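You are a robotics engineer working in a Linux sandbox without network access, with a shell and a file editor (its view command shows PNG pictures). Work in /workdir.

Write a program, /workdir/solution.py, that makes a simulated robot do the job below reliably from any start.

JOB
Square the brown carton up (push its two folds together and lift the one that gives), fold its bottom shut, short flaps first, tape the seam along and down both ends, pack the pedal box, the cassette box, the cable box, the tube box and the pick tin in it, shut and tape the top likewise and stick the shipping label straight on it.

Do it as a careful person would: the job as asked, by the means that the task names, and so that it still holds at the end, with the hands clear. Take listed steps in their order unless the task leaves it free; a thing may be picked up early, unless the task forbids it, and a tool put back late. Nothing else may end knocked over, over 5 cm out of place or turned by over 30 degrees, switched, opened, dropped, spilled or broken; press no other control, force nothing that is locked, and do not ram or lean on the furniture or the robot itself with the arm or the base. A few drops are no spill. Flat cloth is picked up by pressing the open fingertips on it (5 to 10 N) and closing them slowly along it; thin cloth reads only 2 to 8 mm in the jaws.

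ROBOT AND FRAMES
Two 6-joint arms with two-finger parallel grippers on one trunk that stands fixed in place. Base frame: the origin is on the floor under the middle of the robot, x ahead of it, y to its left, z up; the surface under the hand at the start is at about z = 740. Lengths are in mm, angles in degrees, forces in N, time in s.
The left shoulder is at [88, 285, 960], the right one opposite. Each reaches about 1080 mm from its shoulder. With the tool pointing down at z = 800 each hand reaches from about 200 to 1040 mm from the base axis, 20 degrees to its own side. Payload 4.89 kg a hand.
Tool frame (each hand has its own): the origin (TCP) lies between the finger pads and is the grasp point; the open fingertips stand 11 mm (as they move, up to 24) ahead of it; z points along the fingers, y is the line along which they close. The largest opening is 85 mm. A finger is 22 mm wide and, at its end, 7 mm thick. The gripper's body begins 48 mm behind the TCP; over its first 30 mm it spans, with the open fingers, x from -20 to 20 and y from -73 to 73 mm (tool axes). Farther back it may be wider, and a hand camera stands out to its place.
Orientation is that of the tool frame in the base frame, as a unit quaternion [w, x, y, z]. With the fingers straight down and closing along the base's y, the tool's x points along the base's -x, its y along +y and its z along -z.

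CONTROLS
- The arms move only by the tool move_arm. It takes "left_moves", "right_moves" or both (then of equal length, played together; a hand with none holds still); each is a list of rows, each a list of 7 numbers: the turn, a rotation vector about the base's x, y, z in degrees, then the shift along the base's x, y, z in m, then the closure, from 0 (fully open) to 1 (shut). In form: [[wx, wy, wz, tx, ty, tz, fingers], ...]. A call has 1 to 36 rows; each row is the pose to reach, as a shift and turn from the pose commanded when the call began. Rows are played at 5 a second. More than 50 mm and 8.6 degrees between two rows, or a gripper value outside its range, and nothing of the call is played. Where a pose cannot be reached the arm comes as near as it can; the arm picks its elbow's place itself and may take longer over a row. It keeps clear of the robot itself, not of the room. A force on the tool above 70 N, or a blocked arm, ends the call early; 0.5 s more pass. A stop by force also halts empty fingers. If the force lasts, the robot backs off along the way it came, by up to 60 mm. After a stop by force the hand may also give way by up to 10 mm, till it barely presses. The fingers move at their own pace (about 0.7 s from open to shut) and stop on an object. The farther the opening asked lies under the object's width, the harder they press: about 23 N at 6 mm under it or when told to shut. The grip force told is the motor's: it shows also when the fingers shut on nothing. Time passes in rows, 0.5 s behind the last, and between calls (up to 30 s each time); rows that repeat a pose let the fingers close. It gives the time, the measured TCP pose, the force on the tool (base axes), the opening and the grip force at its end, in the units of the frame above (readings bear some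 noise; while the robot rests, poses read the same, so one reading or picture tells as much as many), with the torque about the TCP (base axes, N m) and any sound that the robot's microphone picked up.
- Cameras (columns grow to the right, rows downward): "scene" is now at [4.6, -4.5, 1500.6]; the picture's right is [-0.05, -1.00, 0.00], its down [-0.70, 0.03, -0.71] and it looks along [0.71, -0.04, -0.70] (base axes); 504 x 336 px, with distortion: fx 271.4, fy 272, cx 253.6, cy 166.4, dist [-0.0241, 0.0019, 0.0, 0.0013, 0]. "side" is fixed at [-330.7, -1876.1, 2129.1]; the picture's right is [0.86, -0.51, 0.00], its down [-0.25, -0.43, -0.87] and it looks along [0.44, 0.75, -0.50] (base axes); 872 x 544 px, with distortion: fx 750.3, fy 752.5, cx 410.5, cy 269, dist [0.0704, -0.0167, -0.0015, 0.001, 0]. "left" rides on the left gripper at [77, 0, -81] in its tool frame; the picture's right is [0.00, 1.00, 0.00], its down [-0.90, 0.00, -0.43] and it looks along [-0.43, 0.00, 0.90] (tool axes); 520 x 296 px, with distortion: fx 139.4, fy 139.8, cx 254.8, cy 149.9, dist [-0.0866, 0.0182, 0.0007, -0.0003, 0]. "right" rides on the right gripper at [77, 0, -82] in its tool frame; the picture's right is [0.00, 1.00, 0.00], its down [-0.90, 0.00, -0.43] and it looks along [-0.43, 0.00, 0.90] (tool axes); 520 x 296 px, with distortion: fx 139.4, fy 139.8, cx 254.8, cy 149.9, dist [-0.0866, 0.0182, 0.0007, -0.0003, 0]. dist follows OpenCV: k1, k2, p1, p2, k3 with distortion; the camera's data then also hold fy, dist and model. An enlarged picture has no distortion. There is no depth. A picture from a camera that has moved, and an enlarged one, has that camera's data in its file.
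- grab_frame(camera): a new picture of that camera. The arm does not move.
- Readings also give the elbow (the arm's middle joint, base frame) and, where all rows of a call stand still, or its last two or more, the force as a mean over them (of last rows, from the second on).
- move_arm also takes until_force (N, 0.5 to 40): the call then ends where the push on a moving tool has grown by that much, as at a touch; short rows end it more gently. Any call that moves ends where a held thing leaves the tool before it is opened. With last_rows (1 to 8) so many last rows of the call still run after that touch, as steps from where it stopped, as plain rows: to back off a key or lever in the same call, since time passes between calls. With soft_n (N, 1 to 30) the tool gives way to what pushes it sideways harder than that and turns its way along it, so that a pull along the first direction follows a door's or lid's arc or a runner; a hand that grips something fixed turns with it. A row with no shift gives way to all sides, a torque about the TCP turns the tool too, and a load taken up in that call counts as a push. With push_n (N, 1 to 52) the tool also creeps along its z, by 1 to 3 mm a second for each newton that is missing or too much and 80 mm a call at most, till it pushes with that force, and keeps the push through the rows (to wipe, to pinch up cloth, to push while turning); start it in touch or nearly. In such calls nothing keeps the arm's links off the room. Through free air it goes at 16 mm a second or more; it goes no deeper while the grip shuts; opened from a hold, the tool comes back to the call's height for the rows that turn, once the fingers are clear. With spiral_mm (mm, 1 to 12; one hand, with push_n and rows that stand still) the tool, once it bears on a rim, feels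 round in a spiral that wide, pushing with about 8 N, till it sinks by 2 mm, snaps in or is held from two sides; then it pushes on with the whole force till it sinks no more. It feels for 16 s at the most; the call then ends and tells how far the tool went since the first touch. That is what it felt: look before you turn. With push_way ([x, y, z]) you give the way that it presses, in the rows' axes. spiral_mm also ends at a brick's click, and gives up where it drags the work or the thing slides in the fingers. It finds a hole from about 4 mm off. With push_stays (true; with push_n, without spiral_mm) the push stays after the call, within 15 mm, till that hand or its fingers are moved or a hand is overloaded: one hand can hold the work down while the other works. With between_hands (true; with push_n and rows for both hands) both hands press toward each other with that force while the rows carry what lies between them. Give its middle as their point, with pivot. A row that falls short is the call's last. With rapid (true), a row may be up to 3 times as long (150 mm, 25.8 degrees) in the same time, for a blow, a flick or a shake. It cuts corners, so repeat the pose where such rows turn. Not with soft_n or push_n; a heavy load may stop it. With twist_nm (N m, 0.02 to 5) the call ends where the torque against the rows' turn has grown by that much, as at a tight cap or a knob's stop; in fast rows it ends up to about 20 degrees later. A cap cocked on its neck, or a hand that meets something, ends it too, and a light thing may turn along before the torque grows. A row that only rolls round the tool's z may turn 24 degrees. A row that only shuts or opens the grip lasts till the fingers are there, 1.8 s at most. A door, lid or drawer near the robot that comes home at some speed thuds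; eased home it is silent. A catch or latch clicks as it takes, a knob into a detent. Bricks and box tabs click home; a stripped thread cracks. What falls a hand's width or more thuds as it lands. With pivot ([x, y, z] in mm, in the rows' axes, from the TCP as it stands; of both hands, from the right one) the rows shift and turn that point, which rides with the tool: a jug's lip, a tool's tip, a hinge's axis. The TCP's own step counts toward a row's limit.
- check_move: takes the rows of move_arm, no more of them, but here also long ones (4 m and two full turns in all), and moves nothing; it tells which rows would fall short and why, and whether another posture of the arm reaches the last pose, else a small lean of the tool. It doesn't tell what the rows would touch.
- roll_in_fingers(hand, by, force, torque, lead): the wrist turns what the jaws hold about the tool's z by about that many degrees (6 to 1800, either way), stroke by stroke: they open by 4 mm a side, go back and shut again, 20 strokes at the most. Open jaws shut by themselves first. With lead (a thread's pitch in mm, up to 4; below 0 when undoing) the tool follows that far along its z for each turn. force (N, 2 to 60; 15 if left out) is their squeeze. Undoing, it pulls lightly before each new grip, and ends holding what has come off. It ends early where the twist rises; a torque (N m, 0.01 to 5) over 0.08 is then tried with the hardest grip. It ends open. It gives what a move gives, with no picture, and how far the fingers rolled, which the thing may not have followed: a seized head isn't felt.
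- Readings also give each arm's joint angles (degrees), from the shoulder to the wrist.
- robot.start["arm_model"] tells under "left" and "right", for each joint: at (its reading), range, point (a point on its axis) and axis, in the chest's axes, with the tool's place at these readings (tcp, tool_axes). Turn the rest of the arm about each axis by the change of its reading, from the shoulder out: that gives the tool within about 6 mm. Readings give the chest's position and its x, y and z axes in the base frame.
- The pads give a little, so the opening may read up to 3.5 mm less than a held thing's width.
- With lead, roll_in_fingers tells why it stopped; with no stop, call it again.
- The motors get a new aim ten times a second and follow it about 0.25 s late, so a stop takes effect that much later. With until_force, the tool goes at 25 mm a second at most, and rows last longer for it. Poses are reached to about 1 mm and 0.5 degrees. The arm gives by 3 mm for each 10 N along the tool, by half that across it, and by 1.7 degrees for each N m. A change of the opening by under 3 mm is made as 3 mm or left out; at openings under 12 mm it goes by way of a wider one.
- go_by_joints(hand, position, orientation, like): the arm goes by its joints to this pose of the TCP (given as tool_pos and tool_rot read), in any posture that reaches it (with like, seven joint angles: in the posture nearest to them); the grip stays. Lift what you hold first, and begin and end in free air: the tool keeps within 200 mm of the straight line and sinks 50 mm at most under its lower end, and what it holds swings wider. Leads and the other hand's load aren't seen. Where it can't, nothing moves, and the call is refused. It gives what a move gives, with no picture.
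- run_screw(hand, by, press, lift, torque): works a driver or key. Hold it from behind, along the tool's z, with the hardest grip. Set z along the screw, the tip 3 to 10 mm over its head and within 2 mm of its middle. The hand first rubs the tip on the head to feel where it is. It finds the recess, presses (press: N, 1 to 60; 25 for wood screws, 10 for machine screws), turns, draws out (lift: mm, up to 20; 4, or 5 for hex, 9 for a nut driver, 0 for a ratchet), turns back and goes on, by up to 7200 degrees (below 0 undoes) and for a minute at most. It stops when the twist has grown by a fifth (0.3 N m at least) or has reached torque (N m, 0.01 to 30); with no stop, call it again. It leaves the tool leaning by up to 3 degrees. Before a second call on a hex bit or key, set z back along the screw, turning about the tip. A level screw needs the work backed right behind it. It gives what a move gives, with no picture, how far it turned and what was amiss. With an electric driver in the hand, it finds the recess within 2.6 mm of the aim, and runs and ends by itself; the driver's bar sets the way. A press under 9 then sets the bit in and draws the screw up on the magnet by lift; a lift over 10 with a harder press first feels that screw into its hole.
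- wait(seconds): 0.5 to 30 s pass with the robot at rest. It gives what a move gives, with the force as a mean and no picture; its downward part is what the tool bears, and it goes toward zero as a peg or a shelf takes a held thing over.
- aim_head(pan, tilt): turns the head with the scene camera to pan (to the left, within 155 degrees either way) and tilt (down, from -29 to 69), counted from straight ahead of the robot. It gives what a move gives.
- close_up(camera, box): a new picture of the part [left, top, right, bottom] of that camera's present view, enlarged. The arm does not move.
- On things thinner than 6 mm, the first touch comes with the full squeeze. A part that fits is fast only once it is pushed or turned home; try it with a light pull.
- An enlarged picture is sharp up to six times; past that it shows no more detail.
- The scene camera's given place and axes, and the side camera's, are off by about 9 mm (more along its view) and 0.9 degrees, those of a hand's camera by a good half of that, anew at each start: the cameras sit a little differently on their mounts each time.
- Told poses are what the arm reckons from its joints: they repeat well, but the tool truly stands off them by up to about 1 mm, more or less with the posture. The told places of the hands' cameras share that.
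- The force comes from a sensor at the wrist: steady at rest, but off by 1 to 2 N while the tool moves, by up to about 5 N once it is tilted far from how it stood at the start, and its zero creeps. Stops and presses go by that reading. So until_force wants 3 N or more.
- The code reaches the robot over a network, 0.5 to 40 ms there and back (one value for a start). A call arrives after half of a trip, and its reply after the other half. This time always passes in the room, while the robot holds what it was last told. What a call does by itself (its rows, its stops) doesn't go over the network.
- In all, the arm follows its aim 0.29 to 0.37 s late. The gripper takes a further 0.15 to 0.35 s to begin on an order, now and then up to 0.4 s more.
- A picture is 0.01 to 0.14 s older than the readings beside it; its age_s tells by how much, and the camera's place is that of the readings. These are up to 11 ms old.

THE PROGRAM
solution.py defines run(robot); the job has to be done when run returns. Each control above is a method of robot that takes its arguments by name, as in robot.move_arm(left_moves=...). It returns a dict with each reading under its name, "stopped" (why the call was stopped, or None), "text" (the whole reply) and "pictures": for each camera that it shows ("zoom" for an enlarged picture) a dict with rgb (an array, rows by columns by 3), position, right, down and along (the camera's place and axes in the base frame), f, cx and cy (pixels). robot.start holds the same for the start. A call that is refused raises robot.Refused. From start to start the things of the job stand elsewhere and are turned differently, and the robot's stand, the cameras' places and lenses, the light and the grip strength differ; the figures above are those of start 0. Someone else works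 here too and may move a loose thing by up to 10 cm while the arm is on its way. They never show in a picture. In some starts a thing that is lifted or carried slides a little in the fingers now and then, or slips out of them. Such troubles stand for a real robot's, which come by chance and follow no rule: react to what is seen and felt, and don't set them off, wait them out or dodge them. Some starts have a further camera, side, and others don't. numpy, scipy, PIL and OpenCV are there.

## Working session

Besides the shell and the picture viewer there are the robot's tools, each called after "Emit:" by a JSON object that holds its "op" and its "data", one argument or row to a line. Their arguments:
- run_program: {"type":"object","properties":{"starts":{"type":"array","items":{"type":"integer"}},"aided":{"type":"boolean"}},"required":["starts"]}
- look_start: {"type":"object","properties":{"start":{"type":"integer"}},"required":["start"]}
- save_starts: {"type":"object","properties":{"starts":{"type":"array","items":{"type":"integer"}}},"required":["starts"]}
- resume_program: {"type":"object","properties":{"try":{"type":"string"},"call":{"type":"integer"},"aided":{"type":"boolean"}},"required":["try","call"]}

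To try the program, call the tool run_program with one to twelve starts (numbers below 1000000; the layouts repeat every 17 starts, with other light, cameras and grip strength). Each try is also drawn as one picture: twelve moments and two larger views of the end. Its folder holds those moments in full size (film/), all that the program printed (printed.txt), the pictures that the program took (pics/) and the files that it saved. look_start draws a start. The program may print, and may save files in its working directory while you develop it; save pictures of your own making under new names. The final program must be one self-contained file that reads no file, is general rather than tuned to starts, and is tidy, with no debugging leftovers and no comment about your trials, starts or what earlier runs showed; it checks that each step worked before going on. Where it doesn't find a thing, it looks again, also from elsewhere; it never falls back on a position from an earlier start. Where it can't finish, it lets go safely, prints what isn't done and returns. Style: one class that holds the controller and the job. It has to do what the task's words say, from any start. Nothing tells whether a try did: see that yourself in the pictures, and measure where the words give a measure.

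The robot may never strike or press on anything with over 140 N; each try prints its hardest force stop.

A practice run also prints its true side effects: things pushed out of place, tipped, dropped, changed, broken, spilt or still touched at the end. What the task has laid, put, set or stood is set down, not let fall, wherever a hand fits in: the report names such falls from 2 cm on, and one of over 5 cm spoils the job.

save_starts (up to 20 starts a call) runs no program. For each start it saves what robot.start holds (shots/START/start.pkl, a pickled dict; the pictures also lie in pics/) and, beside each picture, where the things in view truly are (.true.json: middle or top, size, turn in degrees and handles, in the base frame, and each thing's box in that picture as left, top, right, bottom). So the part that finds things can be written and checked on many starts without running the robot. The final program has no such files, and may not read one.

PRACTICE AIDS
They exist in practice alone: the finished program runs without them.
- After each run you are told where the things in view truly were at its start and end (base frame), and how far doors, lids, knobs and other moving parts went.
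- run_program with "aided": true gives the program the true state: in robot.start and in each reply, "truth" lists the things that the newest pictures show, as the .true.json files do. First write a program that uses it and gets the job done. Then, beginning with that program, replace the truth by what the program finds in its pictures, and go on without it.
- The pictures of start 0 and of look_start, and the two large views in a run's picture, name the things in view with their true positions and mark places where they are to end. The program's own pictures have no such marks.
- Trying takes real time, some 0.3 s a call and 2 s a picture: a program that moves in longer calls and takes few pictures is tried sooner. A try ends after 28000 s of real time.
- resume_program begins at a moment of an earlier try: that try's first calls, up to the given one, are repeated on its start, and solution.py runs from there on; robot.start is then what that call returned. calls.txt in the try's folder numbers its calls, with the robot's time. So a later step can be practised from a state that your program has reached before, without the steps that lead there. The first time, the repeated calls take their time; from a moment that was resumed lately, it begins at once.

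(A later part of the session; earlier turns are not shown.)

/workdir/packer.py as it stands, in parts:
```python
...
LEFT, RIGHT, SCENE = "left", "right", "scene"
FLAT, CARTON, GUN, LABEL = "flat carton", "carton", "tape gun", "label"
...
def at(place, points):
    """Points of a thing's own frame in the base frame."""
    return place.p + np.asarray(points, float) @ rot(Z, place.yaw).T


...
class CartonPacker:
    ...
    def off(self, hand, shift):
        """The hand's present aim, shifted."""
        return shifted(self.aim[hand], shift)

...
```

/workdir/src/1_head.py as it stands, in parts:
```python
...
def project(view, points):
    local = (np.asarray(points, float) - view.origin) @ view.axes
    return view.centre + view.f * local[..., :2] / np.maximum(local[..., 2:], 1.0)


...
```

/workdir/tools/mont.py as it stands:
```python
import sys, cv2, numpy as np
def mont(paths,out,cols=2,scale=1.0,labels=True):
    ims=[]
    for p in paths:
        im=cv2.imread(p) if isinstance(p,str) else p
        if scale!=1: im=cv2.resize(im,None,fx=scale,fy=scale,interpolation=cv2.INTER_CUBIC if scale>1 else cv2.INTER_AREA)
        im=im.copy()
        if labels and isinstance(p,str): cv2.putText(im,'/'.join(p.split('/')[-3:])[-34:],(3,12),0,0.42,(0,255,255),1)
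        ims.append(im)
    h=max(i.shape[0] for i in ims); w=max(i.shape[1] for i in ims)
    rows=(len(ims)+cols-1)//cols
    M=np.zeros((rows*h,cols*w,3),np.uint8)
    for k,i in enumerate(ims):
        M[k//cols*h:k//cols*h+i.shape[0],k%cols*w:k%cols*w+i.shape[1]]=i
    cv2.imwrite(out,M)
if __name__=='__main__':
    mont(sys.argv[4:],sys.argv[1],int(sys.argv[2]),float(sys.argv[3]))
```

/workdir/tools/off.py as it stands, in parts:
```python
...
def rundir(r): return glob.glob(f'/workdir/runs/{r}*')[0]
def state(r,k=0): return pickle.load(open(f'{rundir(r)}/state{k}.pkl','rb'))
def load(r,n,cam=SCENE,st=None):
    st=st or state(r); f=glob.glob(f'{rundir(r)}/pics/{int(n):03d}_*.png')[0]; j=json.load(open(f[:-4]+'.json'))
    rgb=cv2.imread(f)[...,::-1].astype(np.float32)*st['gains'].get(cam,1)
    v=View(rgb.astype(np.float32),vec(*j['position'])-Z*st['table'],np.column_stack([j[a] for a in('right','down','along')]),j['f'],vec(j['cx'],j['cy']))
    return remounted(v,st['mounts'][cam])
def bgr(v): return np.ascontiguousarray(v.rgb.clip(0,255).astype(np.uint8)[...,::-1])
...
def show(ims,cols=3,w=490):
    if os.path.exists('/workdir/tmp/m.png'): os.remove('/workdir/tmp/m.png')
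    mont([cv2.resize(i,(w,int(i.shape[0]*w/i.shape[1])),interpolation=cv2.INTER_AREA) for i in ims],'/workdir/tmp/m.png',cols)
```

Emit:
{"op": "run_program", "data": {
  "starts": [34,35,36,37],
  "aided": true
}}

```text
start 34: the program ran to its end; ended at 677 s after 382 calls; force stops 0; side effects: none; picture: runs/060_start34/film.png
truly, at the start (base frame, mm): pedal box middle [830.0, 388.0, 764.0], turned -84.0 degrees; brown carton inside top [718.0, 59.0, 818.0], turned -93.0 degrees; cassette box middle [740.0, 383.0, 780.0], turned -89.0 degrees; cable box middle [645.0, 387.0, 759.0], turned -83.0 degrees; tube box middle [807.0, 275.0, 762.0], turned 1.0 degrees; pick tin middle [667.0, 274.0, 755.0], turned 7.0 degrees; shipping label middle [735.0, -451.0, 815.0], turned -74.0 degrees; white order tray middle [738.0, 343.0, 746.0], turned -87.0 degrees; brown carton back bottom flap middle [667.0, -88.0, 751.0], turned to 0.0 degrees (shut 90.0, open 0.0); brown carton front bottom flap middle [674.0, 61.0, 742.0], turned to 0.0 degrees (shut 90.0, open 0.0); brown carton back wall middle [756.0, -93.0, 751.0], turned to 178.0 degrees (shut 90.0, open 0.0); brown carton left bottom flap middle [680.0, 96.0, 748.0], turned to 0.0 degrees (shut 90.0, open 0.0); brown carton left wall middle [765.0, 92.0, 748.0], turned to 2.0 degrees (shut 90.0, open 0.0); red tape gun middle [756.0, -267.0, 769.0], turned -5.0 degrees; brown carton back top flap middle [845.0, -97.0, 751.0], turned to 0.0 degrees (shut 90.0, open 0.0); brown carton front top flap middle [852.0, 53.0, 742.0], turned to 0.0 degrees (shut 90.0, open 0.0)
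truly, at the end (base frame, mm): brown carton middle [772.0, 58.0, 792.0], turned -42.0 degrees; pedal box middle [687.0, 40.0, 767.0], turned 49.0 degrees; brown carton inside top [721.0, 1.0, 748.0], turned -42.0 degrees; cassette box middle [793.0, -53.0, 783.0], turned 49.0 degrees; cable box middle [680.0, 46.0, 802.0], turned 48.0 degrees; tube box middle [743.0, -2.0, 761.0], turned 48.0 degrees; pick tin middle [744.0, -2.0, 790.0], turned 48.0 degrees; shipping label middle [694.0, -25.0, 845.0], turned 48.0 degrees; label feeder middle [722.0, -455.0, 777.0], turned -73.0 degrees; white order tray middle [738.0, 343.0, 746.0], turned -87.0 degrees
truly, parts that move: brown carton back bottom flap turns from 90 (shut) to 0 (open) degrees: 0 at the start, 0 to 90.3 on the way, 90 at the end; brown carton front bottom flap turns from 90 (shut) to 0 (open) degrees: 0 at the start, -0.1 to 90.3 on the way, 90 at the end; brown carton back wall turns from 90 (shut) to 0 (open) degrees: 178 at the start, 87.5 to 178 on the way, 92.5 at the end; brown carton left bottom flap turns from 90 (shut) to 0 (open) degrees: 0 at the start, 0 to 98.1 on the way, 89.7 at the end; brown carton left wall turns from 90 (shut) to 0 (open) degrees: 2 at the start, 2 to 92.5 on the way, 87.5 at the end; brown carton back top flap turns from 90 (shut) to 0 (open) degrees: 0 at the start, -38.3 to 90.3 on the way, 90.1 at the end; brown carton front top flap turns from 90 (shut) to 0 (open) degrees: 0 at the start, -0.1 to 90.3 on the way, 90.1 at the end; brown carton left top flap turns from 90 (shut) to 0 (open) degrees: 0 at the start, 0 to 97.5 on the way, 89.8 at the end
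[42] t=20 mounts [-3.3  2.9  2.2  0.2  0.6  0.6  2.8  1.2 -5.3  0.1  0.3  0.2 -3.5  0.7  3.6  0.  -0.3 -0.3]
[53] t=36 DONE 0 look the table over real 56 (wall 2.0)
[75] t=61 flat err (-1.6,-1.3,1.8)
[83] t=83 square [7.2 3.4 0. ] 3.4 0.89 11.0
[98] t=109 DONE 1 square the carton up real 142 (wall 90.1)
[105] t=122 short flaps
[107] t=131 long1
[108] t=135 B presses
[109] t=140 long2
[113] t=147 held [ 0.2 -1.9 -8. ]
[115] t=149 held 5.6 [  1.4  -0.6 -13.9]
[116] t=149 DONE 2 fold the bottom shut real 188 (wall 87.4)
[140] t=197 far wall [0.2 6.6 0.2] 6.2
[144] t=203 top [ 0.1  0.5 -6.5] [47.7  0.   2. ]
[145] t=208 mid True [ 0.8  0.6 -7.5]
[148] t=216 side hold 2.1 [  0.6   0.9 -16.1]
[149] t=221 end True [ 0.4  0.9 -9. ]
[152] t=227 near wall [-0.7 -6.  -0.6] -0.52
[153] t=230 down [-0.6 -5.2 -0.8]
[156] heard: snap
[156] t=233 cut 44 [-0.4 -4.9  0.3]
[166] t=258 tape ([24. 30. 55.] [14. 14. 16.])
[166] t=258 DONE 3 tape the bottom real 351 (wall 87.4)
[199] t=316 DONE 4 turn the carton upright real 407 (wall 87.5)
[221] t=361 pedal box [ 1.4 -0.4 -1.5]
[236] t=389 cassette box [ 0.2  1.  -0.9]
[251] t=417 cable box [ 1.4 -0.9 -0.7]
[266] t=442 tube box [-0.3  0.2 -0.3]
[281] t=468 pick tin [ 1.   0.1 -0.3]
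[285] t=476 DONE 5 pack the five things real 555 (wall 87.5)
[292] t=492 short flaps
[294] t=500 long1
[295] t=505 B presses
[296] t=512 long2
[300] t=518 held [ 0.8 -0.6 -6.9]
[302] t=520 held 6.0 [  2.3  -0.6 -13.3]
[303] t=520 DONE 6 fold the top shut real 610 (wall 87.5)
[314] t=541 far wall [-0.8  6.7 -0.3] 5.1
[318] t=548 top [ 0.2  0.3 -7. ] [47.2  0.   2. ]
[319] t=552 mid True [ 0.5  0.5 -7.6]
[322] t=559 side hold 2.4 [  1.8  -0.3 -16. ]
[323] t=564 end True [ 1.   1.  -8.1]
[326] t=570 near wall [ 0.2 -7.2 -0.9] -1.71
[327] t=572 down [ 0.1 -7.2 -0.8]
[330] heard: snap
[330] t=576 cut 44 [ 0.4 -5.7  0.7]
[340] t=601 tape ([29. 34. 57.] [37. 37. 37.])
[340] t=601 DONE 7 tape the top real 731 (wall 87.5)
[350] t=615 DONE 8 put the tape gun back real 742 (wall 87.5)
[365] SHORT ['right hand out of reach, approached as far as the arm can: row 2 (row 2: joint 3 at its end (1 is at the shoulder); short by 13.0 mm and 0.0 degrees)']
[382] t=677 label ([-38.2   6.7 105.5] 0.19 0.99)
[382] t=677 DONE 9 stick the label on real 821 (wall 87.5)

start 35: the program ran to its end; ended at 693 s after 395 calls; force stops 0; side effects: none; picture: runs/060_start35/film.png
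truly, at the start (base frame, mm): brown carton middle [791.0, 60.0, 742.0], turned -48.0 degrees; pedal box middle [873.0, 433.0, 764.0], turned -88.0 degrees; brown carton inside top [758.0, 30.0, 818.0], turned -48.0 degrees; cassette box middle [783.0, 434.0, 780.0], turned -93.0 degrees; cable box middle [688.0, 445.0, 759.0], turned -87.0 degrees; tube box middle [842.0, 322.0, 762.0], turned -3.0 degrees; pick tin middle [702.0, 330.0, 755.0], turned 3.0 degrees; shipping label middle [843.0, -477.0, 815.0], turned -79.0 degrees; red tape gun middle [754.0, -297.0, 769.0], turned 0.0 degrees; brown carton back bottom flap middle [825.0, -111.0, 751.0], turned to 0.0 degrees (shut 90.0, open 0.0); brown carton front bottom flap middle [725.0, 1.0, 742.0], turned to 0.0 degrees (shut 90.0, open 0.0); brown carton left bottom flap middle [704.0, 29.0, 748.0], turned to 0.0 degrees (shut 90.0, open 0.0); brown carton back wall middle [891.0, -52.0, 751.0], turned to 178.0 degrees (shut 90.0, open 0.0); brown carton left wall middle [768.0, 86.0, 748.0], turned to 2.0 degrees (shut 90.0, open 0.0); white order tray middle [778.0, 394.0, 746.0], turned -91.0 degrees; label feeder middle [846.0, -477.0, 777.0], turned -79.0 degrees
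truly, at the end (base frame, mm): brown carton middle [756.0, 43.0, 792.0], turned -42.0 degrees; pedal box middle [665.0, 30.0, 767.0], turned 49.0 degrees; cassette box middle [771.0, -67.0, 783.0], turned -132.0 degrees; cable box middle [663.0, 34.0, 802.0], turned 48.0 degrees; tube box middle [724.0, -16.0, 761.0], turned 48.0 degrees; pick tin middle [726.0, -15.0, 790.0], turned 48.0 degrees; shipping label middle [680.0, -38.0, 845.0], turned 48.0 degrees; label feeder middle [840.0, -477.0, 777.0], turned -79.0 degrees; white order tray middle [778.0, 394.0, 746.0], turned -91.0 degrees; red tape gun middle [753.0, -296.0, 769.0], turned 0.0 degrees
truly, parts that move: brown carton back bottom flap turns from 90 (shut) to 0 (open) degrees: 0 at the start, 0 to 90.3 on the way, 90 at the end; brown carton front bottom flap turns from 90 (shut) to 0 (open) degrees: 0 at the start, -0.6 to 90.3 on the way, 90 at the end; brown carton left bottom flap turns from 90 (shut) to 0 (open) degrees: 0 at the start, 0 to 97.1 on the way, 89.7 at the end; brown carton back wall turns from 90 (shut) to 0 (open) degrees: 178 at the start, 88.3 to 178 on the way, 92.5 at the end; brown carton left wall turns from 90 (shut) to 0 (open) degrees: 2 at the start, 2 to 91.7 on the way, 87.5 at the end; brown carton left top flap turns from 90 (shut) to 0 (open) degrees: 0 at the start, 0 to 98.3 on the way, 89.9 at the end; brown carton front top flap turns from 90 (shut) to 0 (open) degrees: 0 at the start, -0.1 to 90.3 on the way, 90.2 at the end; brown carton right bottom flap turns from 90 (shut) to 0 (open) degrees: -0 at the start, -0.1 to 99 on the way, 89.7 at the end
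[42] t=20 mounts [ 2.9  3.2  2.  -0.5  0.5  0.3 -4.9  1.  -0.1 -0.4 -0.   0.1 -1.9  2.1  4.7  0.1  0.1 -0.1]
[53] t=37 DONE 0 look the table over real 54 (wall 2.0)
[72] t=63 MISS flat carton (716,-5,6.6) 0.32
[83] t=77 flat err (-2.2,0.6,0.7)
[91] t=98 square [5.6 0.1 0. ] 3.0 0.91 11.4
[106] t=124 DONE 1 square the carton up real 155 (wall 90.9)
[113] t=137 short flaps
[115] t=146 long1
[116] t=150 B presses
[117] t=155 long2
[121] t=162 held [ 0.5 -2.5 -6.4]
[123] t=164 held 6.0 [  1.3   0.1 -12.9]
[124] t=164 DONE 2 fold the bottom shut real 201 (wall 87.4)
[148] t=212 far wall [-0.4  6.3  0.4] 1.24
[153] t=219 top [-0.8  1.  -7.2] [48.1  0.   2. ]
[154] t=224 mid True [ 0.   1.1 -9.2]
[157] t=230 side hold 2.3 [  1.5   1.2 -16. ]
[158] t=236 end True [ 1.9  0.6 -9.8]
[161] t=242 near wall [-0.4 -6.6 -0.3] -5.3
[162] t=244 down [-0.9 -6.4 -0.8]
[166] heard: snap
[166] t=248 cut 41 [-0.6 -4.5  1.3]
[176] t=272 tape ([12. 14. 37.] [39. 39. 41.])
[176] t=272 DONE 3 tape the bottom real 369 (wall 87.4)
[209] t=330 DONE 4 turn the carton upright real 423 (wall 87.5)
[231] t=373 pedal box [ 1.  -0.7 -0.6]
[246] t=401 cassette box [-0.9  1.4 -0.8]
[261] t=429 cable box [ 0.7 -0.6 -1.1]
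[276] t=455 tube box [ 0.4 -0.5 -0.5]
[291] t=482 pick tin [ 1.2 -0.5 -1. ]
[295] t=490 DONE 5 pack the five things real 575 (wall 87.5)
[302] t=506 short flaps
[304] t=514 long1
[305] t=518 B presses
[306] t=525 long2
[310] t=532 held [ 0.  -1.8 -8.1]
[312] t=534 held 5.3 [  1.7  -1.  -12.8]
[313] t=534 DONE 6 fold the top shut real 629 (wall 87.5)
[324] t=555 far wall [-0.5  6.1  0. ] 4.6
[330] t=564 top [-1.2  0.4 -6.9] [46.9  0.   2. ]
[331] t=568 mid True [-0.1  1.3 -7.8]
[334] t=575 side hold 3.5 [  2.2   1.2 -15.6]
[335] t=580 end True [ 2.2 -0.2 -8.6]
[339] t=588 near wall [-0.  -7.2 -0.4] -4.0
[340] t=590 down [ 0.3 -6.4 -0.8]
[343] heard: snap
[343] t=594 cut 44 [ 1.4 -5.3 -0.1]
[353] t=618 tape ([17. 20. 44.] [36. 36. 39.])
[353] t=618 DONE 7 tape the top real 757 (wall 87.5)
[363] t=632 DONE 8 put the tape gun back real 769 (wall 87.5)
[395] t=693 label ([-35.2   6.4 105.5] -0.06 0.99)
[395] t=693 DONE 9 stick the label on real 851 (wall 87.5)

start 36: the program ran to its end; ended at 656 s after 371 calls; force stops 0; side effects: none; picture: runs/060_start36/film.png
truly, at the start (base frame, mm): brown carton middle [759.0, 91.0, 742.0], turned -72.0 degrees; pedal box middle [907.0, 403.0, 764.0], turned -99.0 degrees; brown carton inside top [716.0, 77.0, 818.0], turned -72.0 degrees; cassette box middle [819.0, 421.0, 780.0], turned -104.0 degrees; cable box middle [728.0, 450.0, 759.0], turned -98.0 degrees; tube box middle [855.0, 299.0, 762.0], turned -14.0 degrees; pick tin middle [719.0, 335.0, 755.0], turned -8.0 degrees; shipping label middle [805.0, -429.0, 815.0], turned -99.0 degrees; brown carton back bottom flap middle [722.0, -79.0, 751.0], turned to 0.0 degrees (shut 90.0, open 0.0); brown carton front bottom flap middle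 [674.0, 63.0, 742.0], turned to 0.0 degrees (shut 90.0, open 0.0); brown carton left bottom flap middle [667.0, 98.0, 748.0], turned to 0.0 degrees (shut 90.0, open 0.0); white order tray middle [806.0, 383.0, 746.0], turned -102.0 degrees; brown carton back wall middle [806.0, -51.0, 751.0], turned to 178.0 degrees (shut 90.0, open 0.0); red tape gun middle [786.0, -229.0, 769.0], turned -11.0 degrees; brown carton left wall middle [748.0, 124.0, 748.0], turned to 2.0 degrees (shut 90.0, open 0.0)
truly, at the end (base frame, mm): brown carton middle [775.0, 50.0, 792.0], turned -42.0 degrees; pedal box middle [680.0, 37.0, 767.0], turned -131.0 degrees; brown carton inside top [723.0, -7.0, 748.0], turned -42.0 degrees; cassette box middle [789.0, -62.0, 783.0], turned -133.0 degrees; cable box middle [680.0, 39.0, 802.0], turned -132.0 degrees; tube box middle [740.0, -11.0, 761.0], turned 48.0 degrees; pick tin middle [741.0, -10.0, 790.0], turned 48.0 degrees; shipping label middle [694.0, -32.0, 845.0], turned 48.0 degrees; label feeder middle [805.0, -429.0, 777.0], turned -99.0 degrees; white order tray middle [806.0, 383.0, 746.0], turned -102.0 degrees
truly, parts that move: brown carton back bottom flap turns from 90 (shut) to 0 (open) degrees: 0 at the start, 0 to 90.3 on the way, 90 at the end; brown carton front bottom flap turns from 90 (shut) to 0 (open) degrees: 0 at the start, -0.4 to 90.3 on the way, 90 at the end; brown carton left bottom flap turns from 90 (shut) to 0 (open) degrees: 0 at the start, 0 to 97.7 on the way, 89.7 at the end; brown carton back wall turns from 90 (shut) to 0 (open) degrees: 178 at the start, 88.3 to 178 on the way, 92.5 at the end; brown carton left wall turns from 90 (shut) to 0 (open) degrees: 2 at the start, 2 to 91.7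 on the way, 87.5 at the end; brown carton left top flap turns from 90 (shut) to 0 (open) degrees: 0 at the start, 0 to 98.2 on the way, 89.9 at the end; brown carton front top flap turns from 90 (shut) to 0 (open) degrees: 0 at the start, 0 to 90.3 on the way, 90.2 at the end; brown carton right bottom flap turns from 90 (shut) to 0 (open) degrees: -0 at the start, -0 to 90 on the way, 89.7 at the end
[42] t=21 mounts [-1.   1.4 -0.4 -0.5  0.1 -0.3 -1.5 -1.6  2.3  0.   0.5 -0.6 -0.6  1.  -6.7 -0.  -0.1  0.3]
[53] t=37 DONE 0 look the table over real 54 (wall 2.0)
[59] t=42 MISS flat carton (783,21,18.6) 0.40
[71] t=60 flat err (-1.0,-2.5,-0.2)
[79] t=81 square [ 3.  -3.1  0. ] 3.1 0.93 9.6
[94] t=107 DONE 1 square the carton up real 134 (wall 90.2)
[101] t=121 short flaps
[103] t=130 long1
[104] t=134 B presses
[105] t=139 long2
[109] t=146 held [-0.5 -0.2 -6.8]
[111] t=149 held 5.8 [  1.3   0.3 -13.9]
[112] t=149 DONE 2 fold the bottom shut real 178 (wall 87.4)
[123] t=171 far wall [0.4 7.3 0. ] 6.0
[128] t=178 top [-0.5  0.9 -6.9] [48.  0.  2.]
[129] t=183 mid True [-0.6  1.2 -7.4]
[132] t=190 side hold 2.4 [  2.1   0.1 -16.8]
[133] t=195 end True [ 0.4  1.  -8.4]
[137] t=202 near wall [-1.2 -7.1 -0.3] -2.2
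[138] t=205 down [-0.6 -5.4 -1. ]
[141] heard: snap
[141] t=208 cut 44 [-0.4 -3.4  1.7]
[151] t=232 tape ([17. 18. 35.] [42. 42. 43.])
[151] t=232 DONE 3 tape the bottom real 303 (wall 87.4)
[181] t=280 DONE 4 turn the carton upright real 355 (wall 87.5)
[203] t=323 pedal box [ 4.3 -4.1 19.1]
[218] t=350 cassette box [-0.5  1.  -0.9]
[233] t=377 cable box [ 1.6 -0.8 -1.3]
[248] t=402 tube box [-0.3 -0.4  1.2]
[263] t=428 pick tin [ 0.9 -0.  -1. ]
[267] t=437 DONE 5 pack the five things real 497 (wall 87.5)
[274] t=454 short flaps
[276] t=462 long1
[277] t=466 B presses
[278] t=473 long2
[282] t=480 held [-0.4 -0.5 -6.9]
[284] t=483 held 5.3 [  2.   -0.2 -13.9]
[285] t=483 DONE 6 fold the top shut real 555 (wall 87.5)
[297] t=505 far wall [-0.8  6.8 -0.8] 7.2
[302] t=512 top [-0.3  0.2 -7.3] [48.5  0.   2. ]
[303] t=517 mid True [-0.7  0.2 -6.7]
[307] t=526 side hold 2.6 [ -0.3  -1.5 -13. ]
[308] t=531 end True [ 0.5 -0.4 -7. ]
[311] t=537 near wall [ 0.7 -6.3 -0.5] 1.14
[312] t=540 down [ 0.7 -6.5 -0.8]
[315] heard: snap
[315] t=543 cut 44 [ 0.9 -6.9 -0.5]
[317] STOP stopped in row 2 (left hand): the held thing left the tool; the commanded pose is now the measured one
[326] t=568 tape ([19. 20. 39.] [37. 37. 39.])
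[326] t=568 DONE 7 tape the top real 688 (wall 87.5)
[336] t=583 DONE 8 put the tape gun back real 700 (wall 87.5)
[371] t=656 label ([-40.2   7.5 105.5] 0.06 0.98)
[371] t=656 DONE 9 stick the label on real 780 (wall 87.5)

start 37: the program ran to its end; ended at 692 s after 398 calls; force stops 0; side effects: none; picture: runs/060_start37/film.png
truly, at the start (base frame, mm): brown carton middle [777.0, 44.0, 742.0], turned -92.0 degrees; pedal box middle [839.0, 334.0, 764.0], turned -88.0 degrees; brown carton inside top [732.0, 46.0, 818.0], turned -92.0 degrees; cassette box middle [749.0, 335.0, 780.0], turned -93.0 degrees; cable box middle [654.0, 346.0, 759.0], turned -87.0 degrees; tube box middle [808.0, 222.0, 762.0], turned -3.0 degrees; pick tin middle [668.0, 231.0, 755.0], turned 3.0 degrees; shipping label middle [872.0, -531.0, 815.0], turned -81.0 degrees; brown carton back bottom flap middle [682.0, -102.0, 751.0], turned to 0.0 degrees (shut 90.0, open 0.0); brown carton back wall middle [771.0, -106.0, 751.0], turned to 178.0 degrees (shut 90.0, open 0.0); red tape gun middle [739.0, -324.0, 769.0], turned 14.0 degrees; brown carton front bottom flap middle [688.0, 48.0, 742.0], turned to 0.0 degrees (shut 90.0, open 0.0); brown carton back top flap middle [859.0, -109.0, 751.0], turned to 0.0 degrees (shut 90.0, open 0.0); brown carton left bottom flap middle [693.0, 83.0, 748.0], turned to 0.0 degrees (shut 90.0, open 0.0); brown carton left wall middle [778.0, 79.0, 748.0], turned to 2.0 degrees (shut 90.0, open 0.0); brown carton front top flap middle [866.0, 40.0, 742.0], turned to 0.0 degrees (shut 90.0, open 0.0)
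truly, at the end (base frame, mm): brown carton middle [757.0, 46.0, 792.0], turned -42.0 degrees; pedal box middle [670.0, 36.0, 767.0], turned 49.0 degrees; brown carton inside top [705.0, -11.0, 748.0], turned -42.0 degrees; cassette box middle [769.0, -66.0, 783.0], turned -132.0 degrees; cable box middle [667.0, 40.0, 802.0], turned 48.0 degrees; tube box middle [727.0, -11.0, 761.0], turned 48.0 degrees; pick tin middle [727.0, -11.0, 790.0], turned 48.0 degrees; shipping label middle [680.0, -35.0, 845.0], turned 48.0 degrees; label feeder middle [869.0, -531.0, 777.0], turned -81.0 degrees; red tape gun middle [739.0, -323.0, 769.0], turned 14.0 degrees; white order tray middle [744.0, 295.0, 746.0], turned -91.0 degrees
truly, parts that move: brown carton back bottom flap turns from 90 (shut) to 0 (open) degrees: 0 at the start, 0 to 90.3 on the way, 90 at the end; brown carton back wall turns from 90 (shut) to 0 (open) degrees: 178 at the start, 88.5 to 178 on the way, 92.5 at the end; brown carton front bottom flap turns from 90 (shut) to 0 (open) degrees: 0 at the start, -0.2 to 90.3 on the way, 90 at the end; brown carton back top flap turns from 90 (shut) to 0 (open) degrees: 0 at the start, -38.5 to 90.3 on the way, 90.2 at the end; brown carton left bottom flap turns from 90 (shut) to 0 (open) degrees: 0 at the start, 0 to 99.3 on the way, 89.7 at the end; brown carton left wall turns from 90 (shut) to 0 (open) degrees: 2 at the start, 2 to 91.5 on the way, 87.5 at the end; brown carton front top flap turns from 90 (shut) to 0 (open) degrees: 0 at the start, 0 to 90.3 on the way, 90.2 at the end; brown carton left top flap turns from 90 (shut) to 0 (open) degrees: 0 at the start, 0 to 98.7 on the way, 89.9 at the end
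[42] t=19 mounts [-3.9 -3.2 13.4  0.8 -0.   0.4 -0.7  1.  -0.3  0.   0.  -0.1 -1.9  0.7 -1.5 -0.   0.3 -0.1]
[54] t=37 DONE 0 look the table over real 53 (wall 2.0)
[74] t=61 flat err (-2.4,0.4,0.1)
[82] t=82 square [ 6.  -1.8  0. ] 3.2 0.93 9.2
[97] t=108 DONE 1 square the carton up real 134 (wall 90.4)
[104] t=122 short flaps
[106] t=130 long1
[107] t=134 B presses
[108] t=139 long2
[112] t=146 held [ 1.2 -2.2 -7.8]
[114] t=149 held 5.4 [  2.2  -0.6 -14.6]
[115] t=149 DONE 2 fold the bottom shut real 178 (wall 87.4)
[139] t=195 far wall [-0.2  5.9  0.6] 0.17
[144] t=203 top [-0.7  0.3 -6.5] [48.1  0.   2. ]
[145] t=207 mid True [-0.   1.3 -7.5]
[148] t=214 side hold 2.3 [  0.6   0.1 -15.1]
[149] t=219 end True [-0.6  1.9 -6.8]
[154] t=227 near wall [ 0.8 -6.3  0.5] -11.1
[155] t=229 down [ 0.1 -5.5 -0.3]
[159] heard: snap
[159] t=234 cut 41 [ 0.2 -5.5  1. ]
[161] STOP stopped in row 2 (left hand): the held thing left the tool; the commanded pose is now the measured one
[170] t=260 tape ([12. 13. 35.] [ 8.  9. 10.])
[170] t=260 DONE 3 tape the bottom real 342 (wall 87.4)
[203] t=317 DONE 4 turn the carton upright real 397 (wall 87.5)
[225] t=361 pedal box [ 1.4 -0.2 -1.6]
[238] STOP stopped in row 6 (left hand): the held thing left the tool; the commanded pose is now the measured one
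[238] heard: thud
the cassette box slipped out of the fingers
[251] t=403 cassette box [-1.   1.  -1.3]
[266] t=430 cable box [ 1.3 -0.5 -1.2]
[281] t=456 tube box [ 0.1 -0.1  2. ]
[296] t=482 pick tin [ 0.9 -0.4 -0.4]
[300] t=491 DONE 5 pack the five things real 561 (wall 87.5)
[307] t=507 short flaps
[309] t=515 long1
[310] t=519 B presses
[311] t=526 long2
[315] t=533 held [ 1.3 -1.9 -7.1]
[317] t=535 held 5.8 [  2.6  -1.8 -13. ]
[318] t=535 DONE 6 fold the top shut real 613 (wall 87.5)
[329] t=555 far wall [-0.1  5.7  0.6] 4.5
[334] t=562 top [-0.2  0.6 -6.7] [48.6  0.   2. ]
[335] t=567 mid True [ 0.   1.1 -7.2]
[338] t=574 side hold 3.3 [  0.1   0.4 -16.5]
[339] t=580 end True [-1.1  1.6 -7.3]
[342] t=585 near wall [-0.2 -6.5  0.4] -1.77
[343] t=588 down [ 0.5 -6.8 -0.8]
[346] heard: snap
[346] t=591 cut 44 [ 0.1 -5.7  1.3]
[356] t=617 tape ([15. 17. 41.] [35. 35. 37.])
[356] t=617 DONE 7 tape the top real 732 (wall 87.5)
[366] t=632 DONE 8 put the tape gun back real 744 (wall 87.5)
[398] t=692 label ([-35.7   5.4 105.5] 0.12 0.99)
[398] t=692 DONE 9 stick the label on real 821 (wall 87.5)
```

View /workdir/runs/060_start37/film.png

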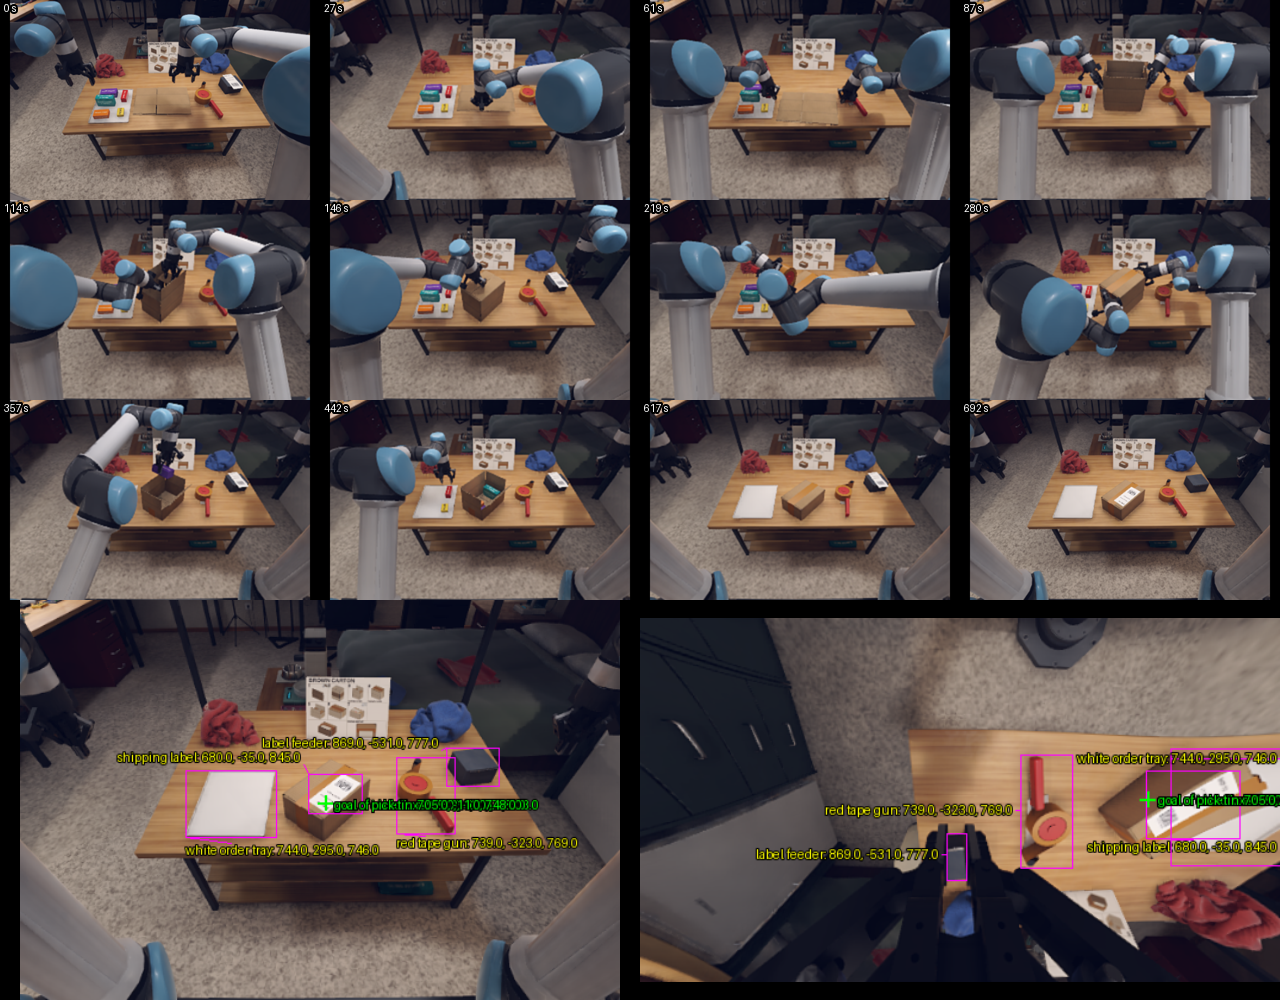

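```bash
cd /workdir; cp packer.py tmp/packer_060.py; ls runs/060_start37/pics | tail -60 | tr '\n' ' '; ls runs/060_start37/film; cat runs/060_start37/calls.txt | sed -n 228,242p
```

```text
264_zoom.json 264_zoom.png 266_zoom.json 266_zoom.png 272_zoom.json 272_zoom.png 276_zoom.json 276_zoom.png 278_zoom.json 278_zoom.png 283_zoom.json 283_zoom.png 292_zoom.json 292_zoom.png 294_zoom.json 294_zoom.png 300_zoom.json 300_zoom.png 308_zoom.json 308_zoom.png 311_zoom.json 311_zoom.png 316_zoom.json 316_zoom.png 324_zoom.json 324_zoom.png 327_zoom.json 327_zoom.png 332_zoom.json 332_zoom.png 340_zoom.json 340_zoom.png 343_zoom.json 343_zoom.png 359_zoom.json 359_zoom.png 360_zoom.json 360_zoom.png 362_zoom.json 362_zoom.png 399_zoom.json 399_zoom.png 400_zoom.json 400_zoom.png 401_zoom.json 401_zoom.png 402_zoom.json 402_zoom.png 404_zoom.json 404_zoom.png 411_zoom.json 411_zoom.png 413_zoom.json 413_zoom.png 418_zoom.json 418_zoom.png 443_zoom.json 443_zoom.png 444_zoom.json 444_zoom.png 00_0s.png
01_27s.png
02_61s.png
03_87s.png
04_114s.png
05_146s.png
06_219s.png
07_280s.png
08_357s.png
09_442s.png
10_617s.png
11_692s.png
228 365.9 s move_arm
229 369.7 s move_arm
230 369.7 s close_up
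231 373.2 s move_arm
232 373.2 s close_up
233 374.4 s move_arm
234 376.3 s move_arm
235 378.1 s move_arm
236 379.1 s move_arm
237 379.1 s close_up
238 381.0 s move_arm
239 382.7 s move_arm
240 385.9 s move_arm
241 385.9 s close_up
242 389.5 s move_arm
```

```bash
cd /workdir && cat >> tools/off.py <<'E'
def picmap(r):
    """call number -> picture file (by order of the picture-taking calls)"""
    d=rundir(r); fs=sorted(glob.glob(d+'/pics/*.png')); return {int(os.path.basename(f)[:3]):f for f in fs}
E
head -5 runs/060_start37/calls.txt; grep -c . runs/060_start37/calls.txt; ls runs/060_start37/pics/*.png | xargs -n1 basename | tr '\n' ' ' | cut -c1-2500; grep -n "close_up\|grab" runs/060_start37/calls.txt | awk '{print $1}' | cut -d: -f2 | tr '\n' ' '
```

```text
1 3.1 s move_arm
2 4.1 s aim_head
3 4.1 s grab_frame
4 4.1 s close_up
5 4.2 s close_up
398
000_left.png 000_right.png 000_scene.png 000_side.png 003_scene.png 004_zoom.png 005_zoom.png 006_zoom.png 007_zoom.png 008_zoom.png 009_zoom.png 010_zoom.png 011_zoom.png 012_zoom.png 013_zoom.png 014_zoom.png 015_zoom.png 016_zoom.png 017_zoom.png 018_zoom.png 019_zoom.png 020_zoom.png 022_left.png 023_zoom.png 024_right.png 025_zoom.png 028_left.png 029_zoom.png 030_right.png 031_zoom.png 033_left.png 034_zoom.png 035_right.png 036_zoom.png 039_zoom.png 040_zoom.png 041_zoom.png 042_zoom.png 043_zoom.png 044_zoom.png 045_zoom.png 046_zoom.png 047_zoom.png 048_zoom.png 049_zoom.png 057_scene.png 058_zoom.png 059_zoom.png 060_zoom.png 061_zoom.png 062_zoom.png 064_zoom.png 078_zoom.png 079_zoom.png 082_zoom.png 093_zoom.png 113_zoom.png 115_zoom.png 135_zoom.png 136_zoom.png 137_zoom.png 139_zoom.png 146_zoom.png 149_zoom.png 151_zoom.png 154_zoom.png 197_zoom.png 198_zoom.png 199_zoom.png 202_zoom.png 204_zoom.png 235_zoom.png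 236_zoom.png 238_zoom.png 248_zoom.png 250_zoom.png 255_zoom.png 264_zoom.png 266_zoom.png 272_zoom.png 276_zoom.png 278_zoom.png 283_zoom.png 292_zoom.png 294_zoom.png 300_zoom.png 308_zoom.png 311_zoom.png 316_zoom.png 324_zoom.png 327_zoom.png 332_zoom.png 340_zoom.png 343_zoom.png 359_zoom.png 360_zoom.png 362_zoom.png 399_zoom.png 400_zoom.png 401_zoom.png 402_zoom.png 404_zoom.png 411_zoom.png 413_zoom.png 418_zoom.png 443_zoom.png 444_zoom.png 
3 4 5 6 7 8 9 10 11 12 13 14 15 16 17 18 19 20 22 23 24 25 27 28 29 30 32 33 34 35 37 38 39 40 41 42 43 44 45 46 47 53 54 55 56 57 58 60 71 72 74 82 98 100 115 116 117 119 125 127 129 131 169 170 171 173 175 203 204 206 215 217 222 230 232 237 241 243 248 256 258 263 271 273 278 286 288 293 301 303 318 319 321 355 356 357 358 360 367 369 374 397 398 
```

```bash
cd /workdir && python3 - <<'E'
s=open('tools/off.py').read()
s=s[:s.index('def picmap')]+'''def picmap(r):
    """call number -> picture number"""
    d=rundir(r); fs=[int(os.path.basename(f)[:3]) for f in sorted(glob.glob(d+'/pics/*.png'))]; fs=[f for f in fs if f]
    cs=[int(l.split()[0]) for l in open(d+'/calls.txt') if 'close_up' in l or 'grab_frame' in l]
    return dict(zip(cs[::-1],fs[::-1]))
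def pic(r,call,cam=SCENE,st=None): return load(r,picmap(r)[call],cam,st)
def logged(r,word): return [int(l[1:l.index(']')]) for l in open(rundir(r)+'/printed.txt') if l.startswith('[') and word in l]
'''
open('tools/off.py','w').write(s)
E
python3 - <<'E'
import sys; sys.path.insert(0,'/workdir/tools')
from off import *
ims=[]
for k in (34,35,36,37):
    r=f'060_start{k}'
    for c in logged(r,' tape (')+logged(r,' label ('): ims.append(bgr(pic(r,c)))
show(ims,3,490)
E
```

```text
(no output)
```

View /workdir/tmp/m.png

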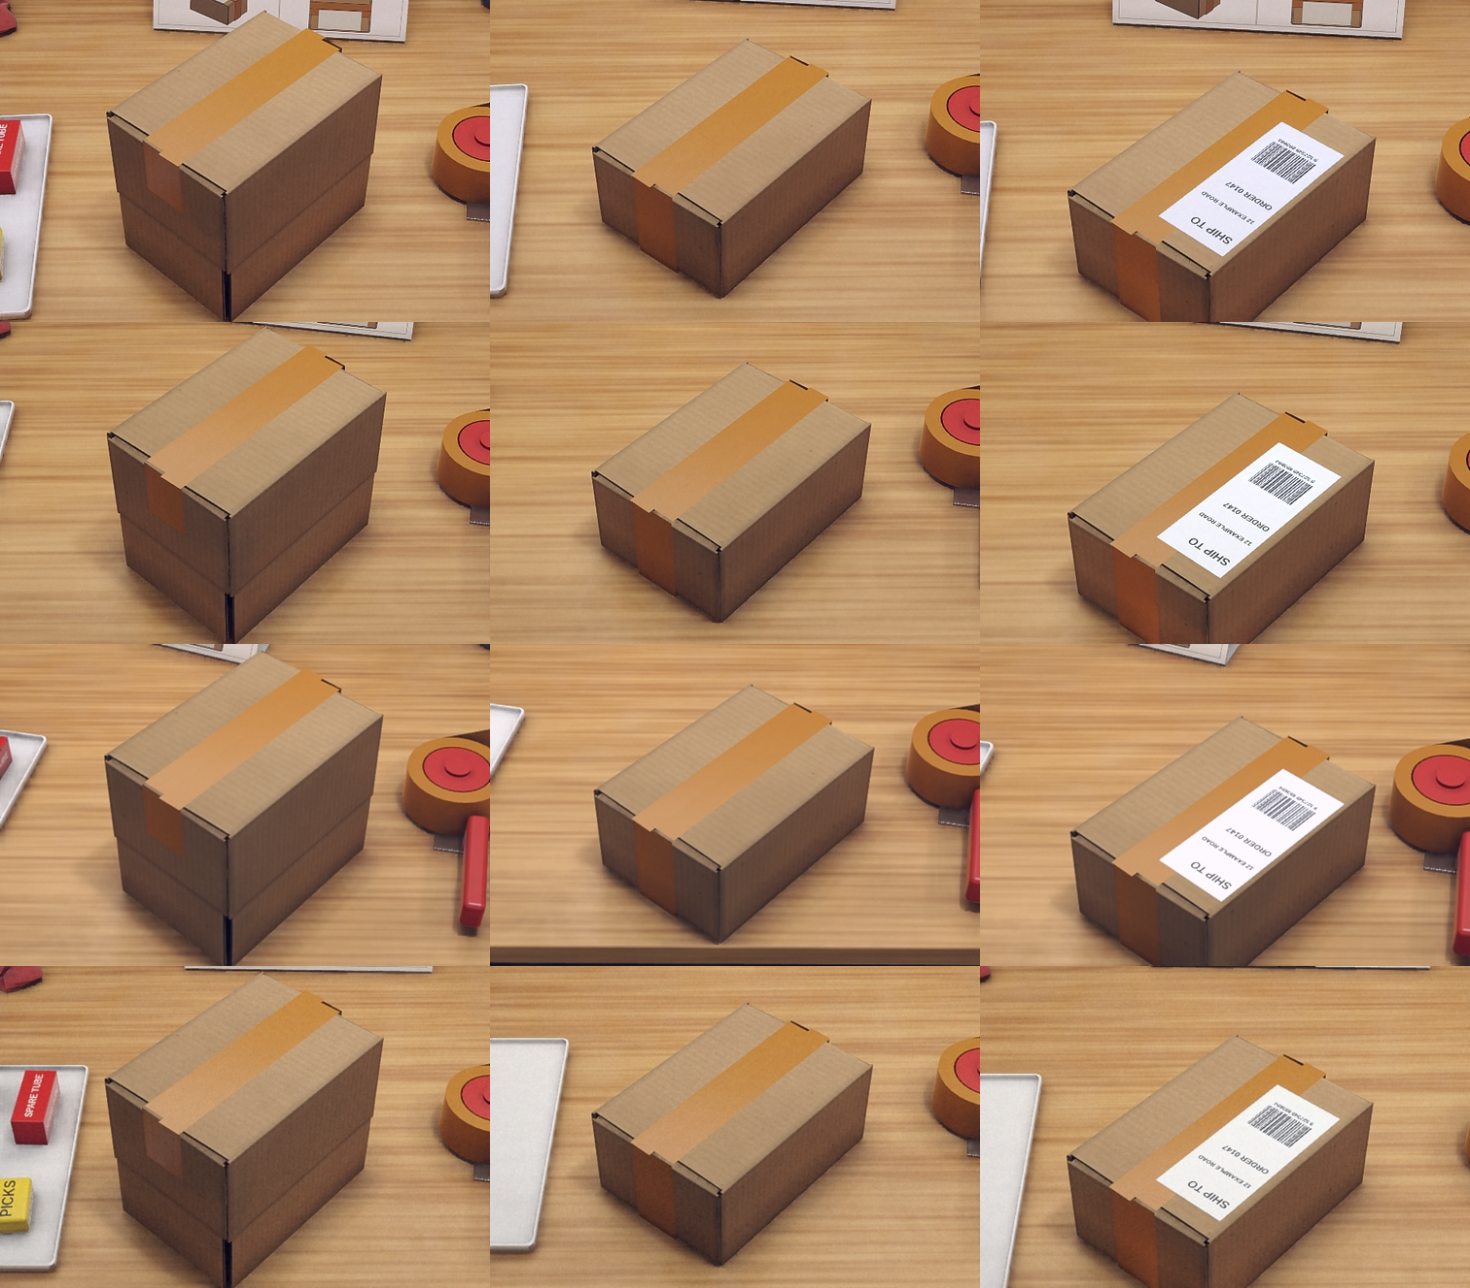

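```bash
cd /workdir && python3 - <<'E'
import sys; sys.path.insert(0,'/workdir/tools')
from off import *
ims=[]
for k in (34,35,36,37):
    r=f'060_start{k}'
    for j,c in enumerate(logged(r,' tape (')):
        v=pic(r,c); st=state(r,(3,7)[j]); pl=st['places'][CARTON]; h=st['height']
        u=project(v,at(pl,(0,114,h-40))).astype(int); im=bgr(v); print(im.shape)
        ims.append(im[max(0,u[1]-110):u[1]+110,max(0,u[0]-110):u[0]+110])
show(ims[0::2]+ims[1::2],4,370)
E
```

```text
(332, 504, 3)
(332, 504, 3)
(332, 504, 3)
(332, 504, 3)
(332, 504, 3)
(332, 504, 3)
(332, 504, 3)
(332, 504, 3)
```

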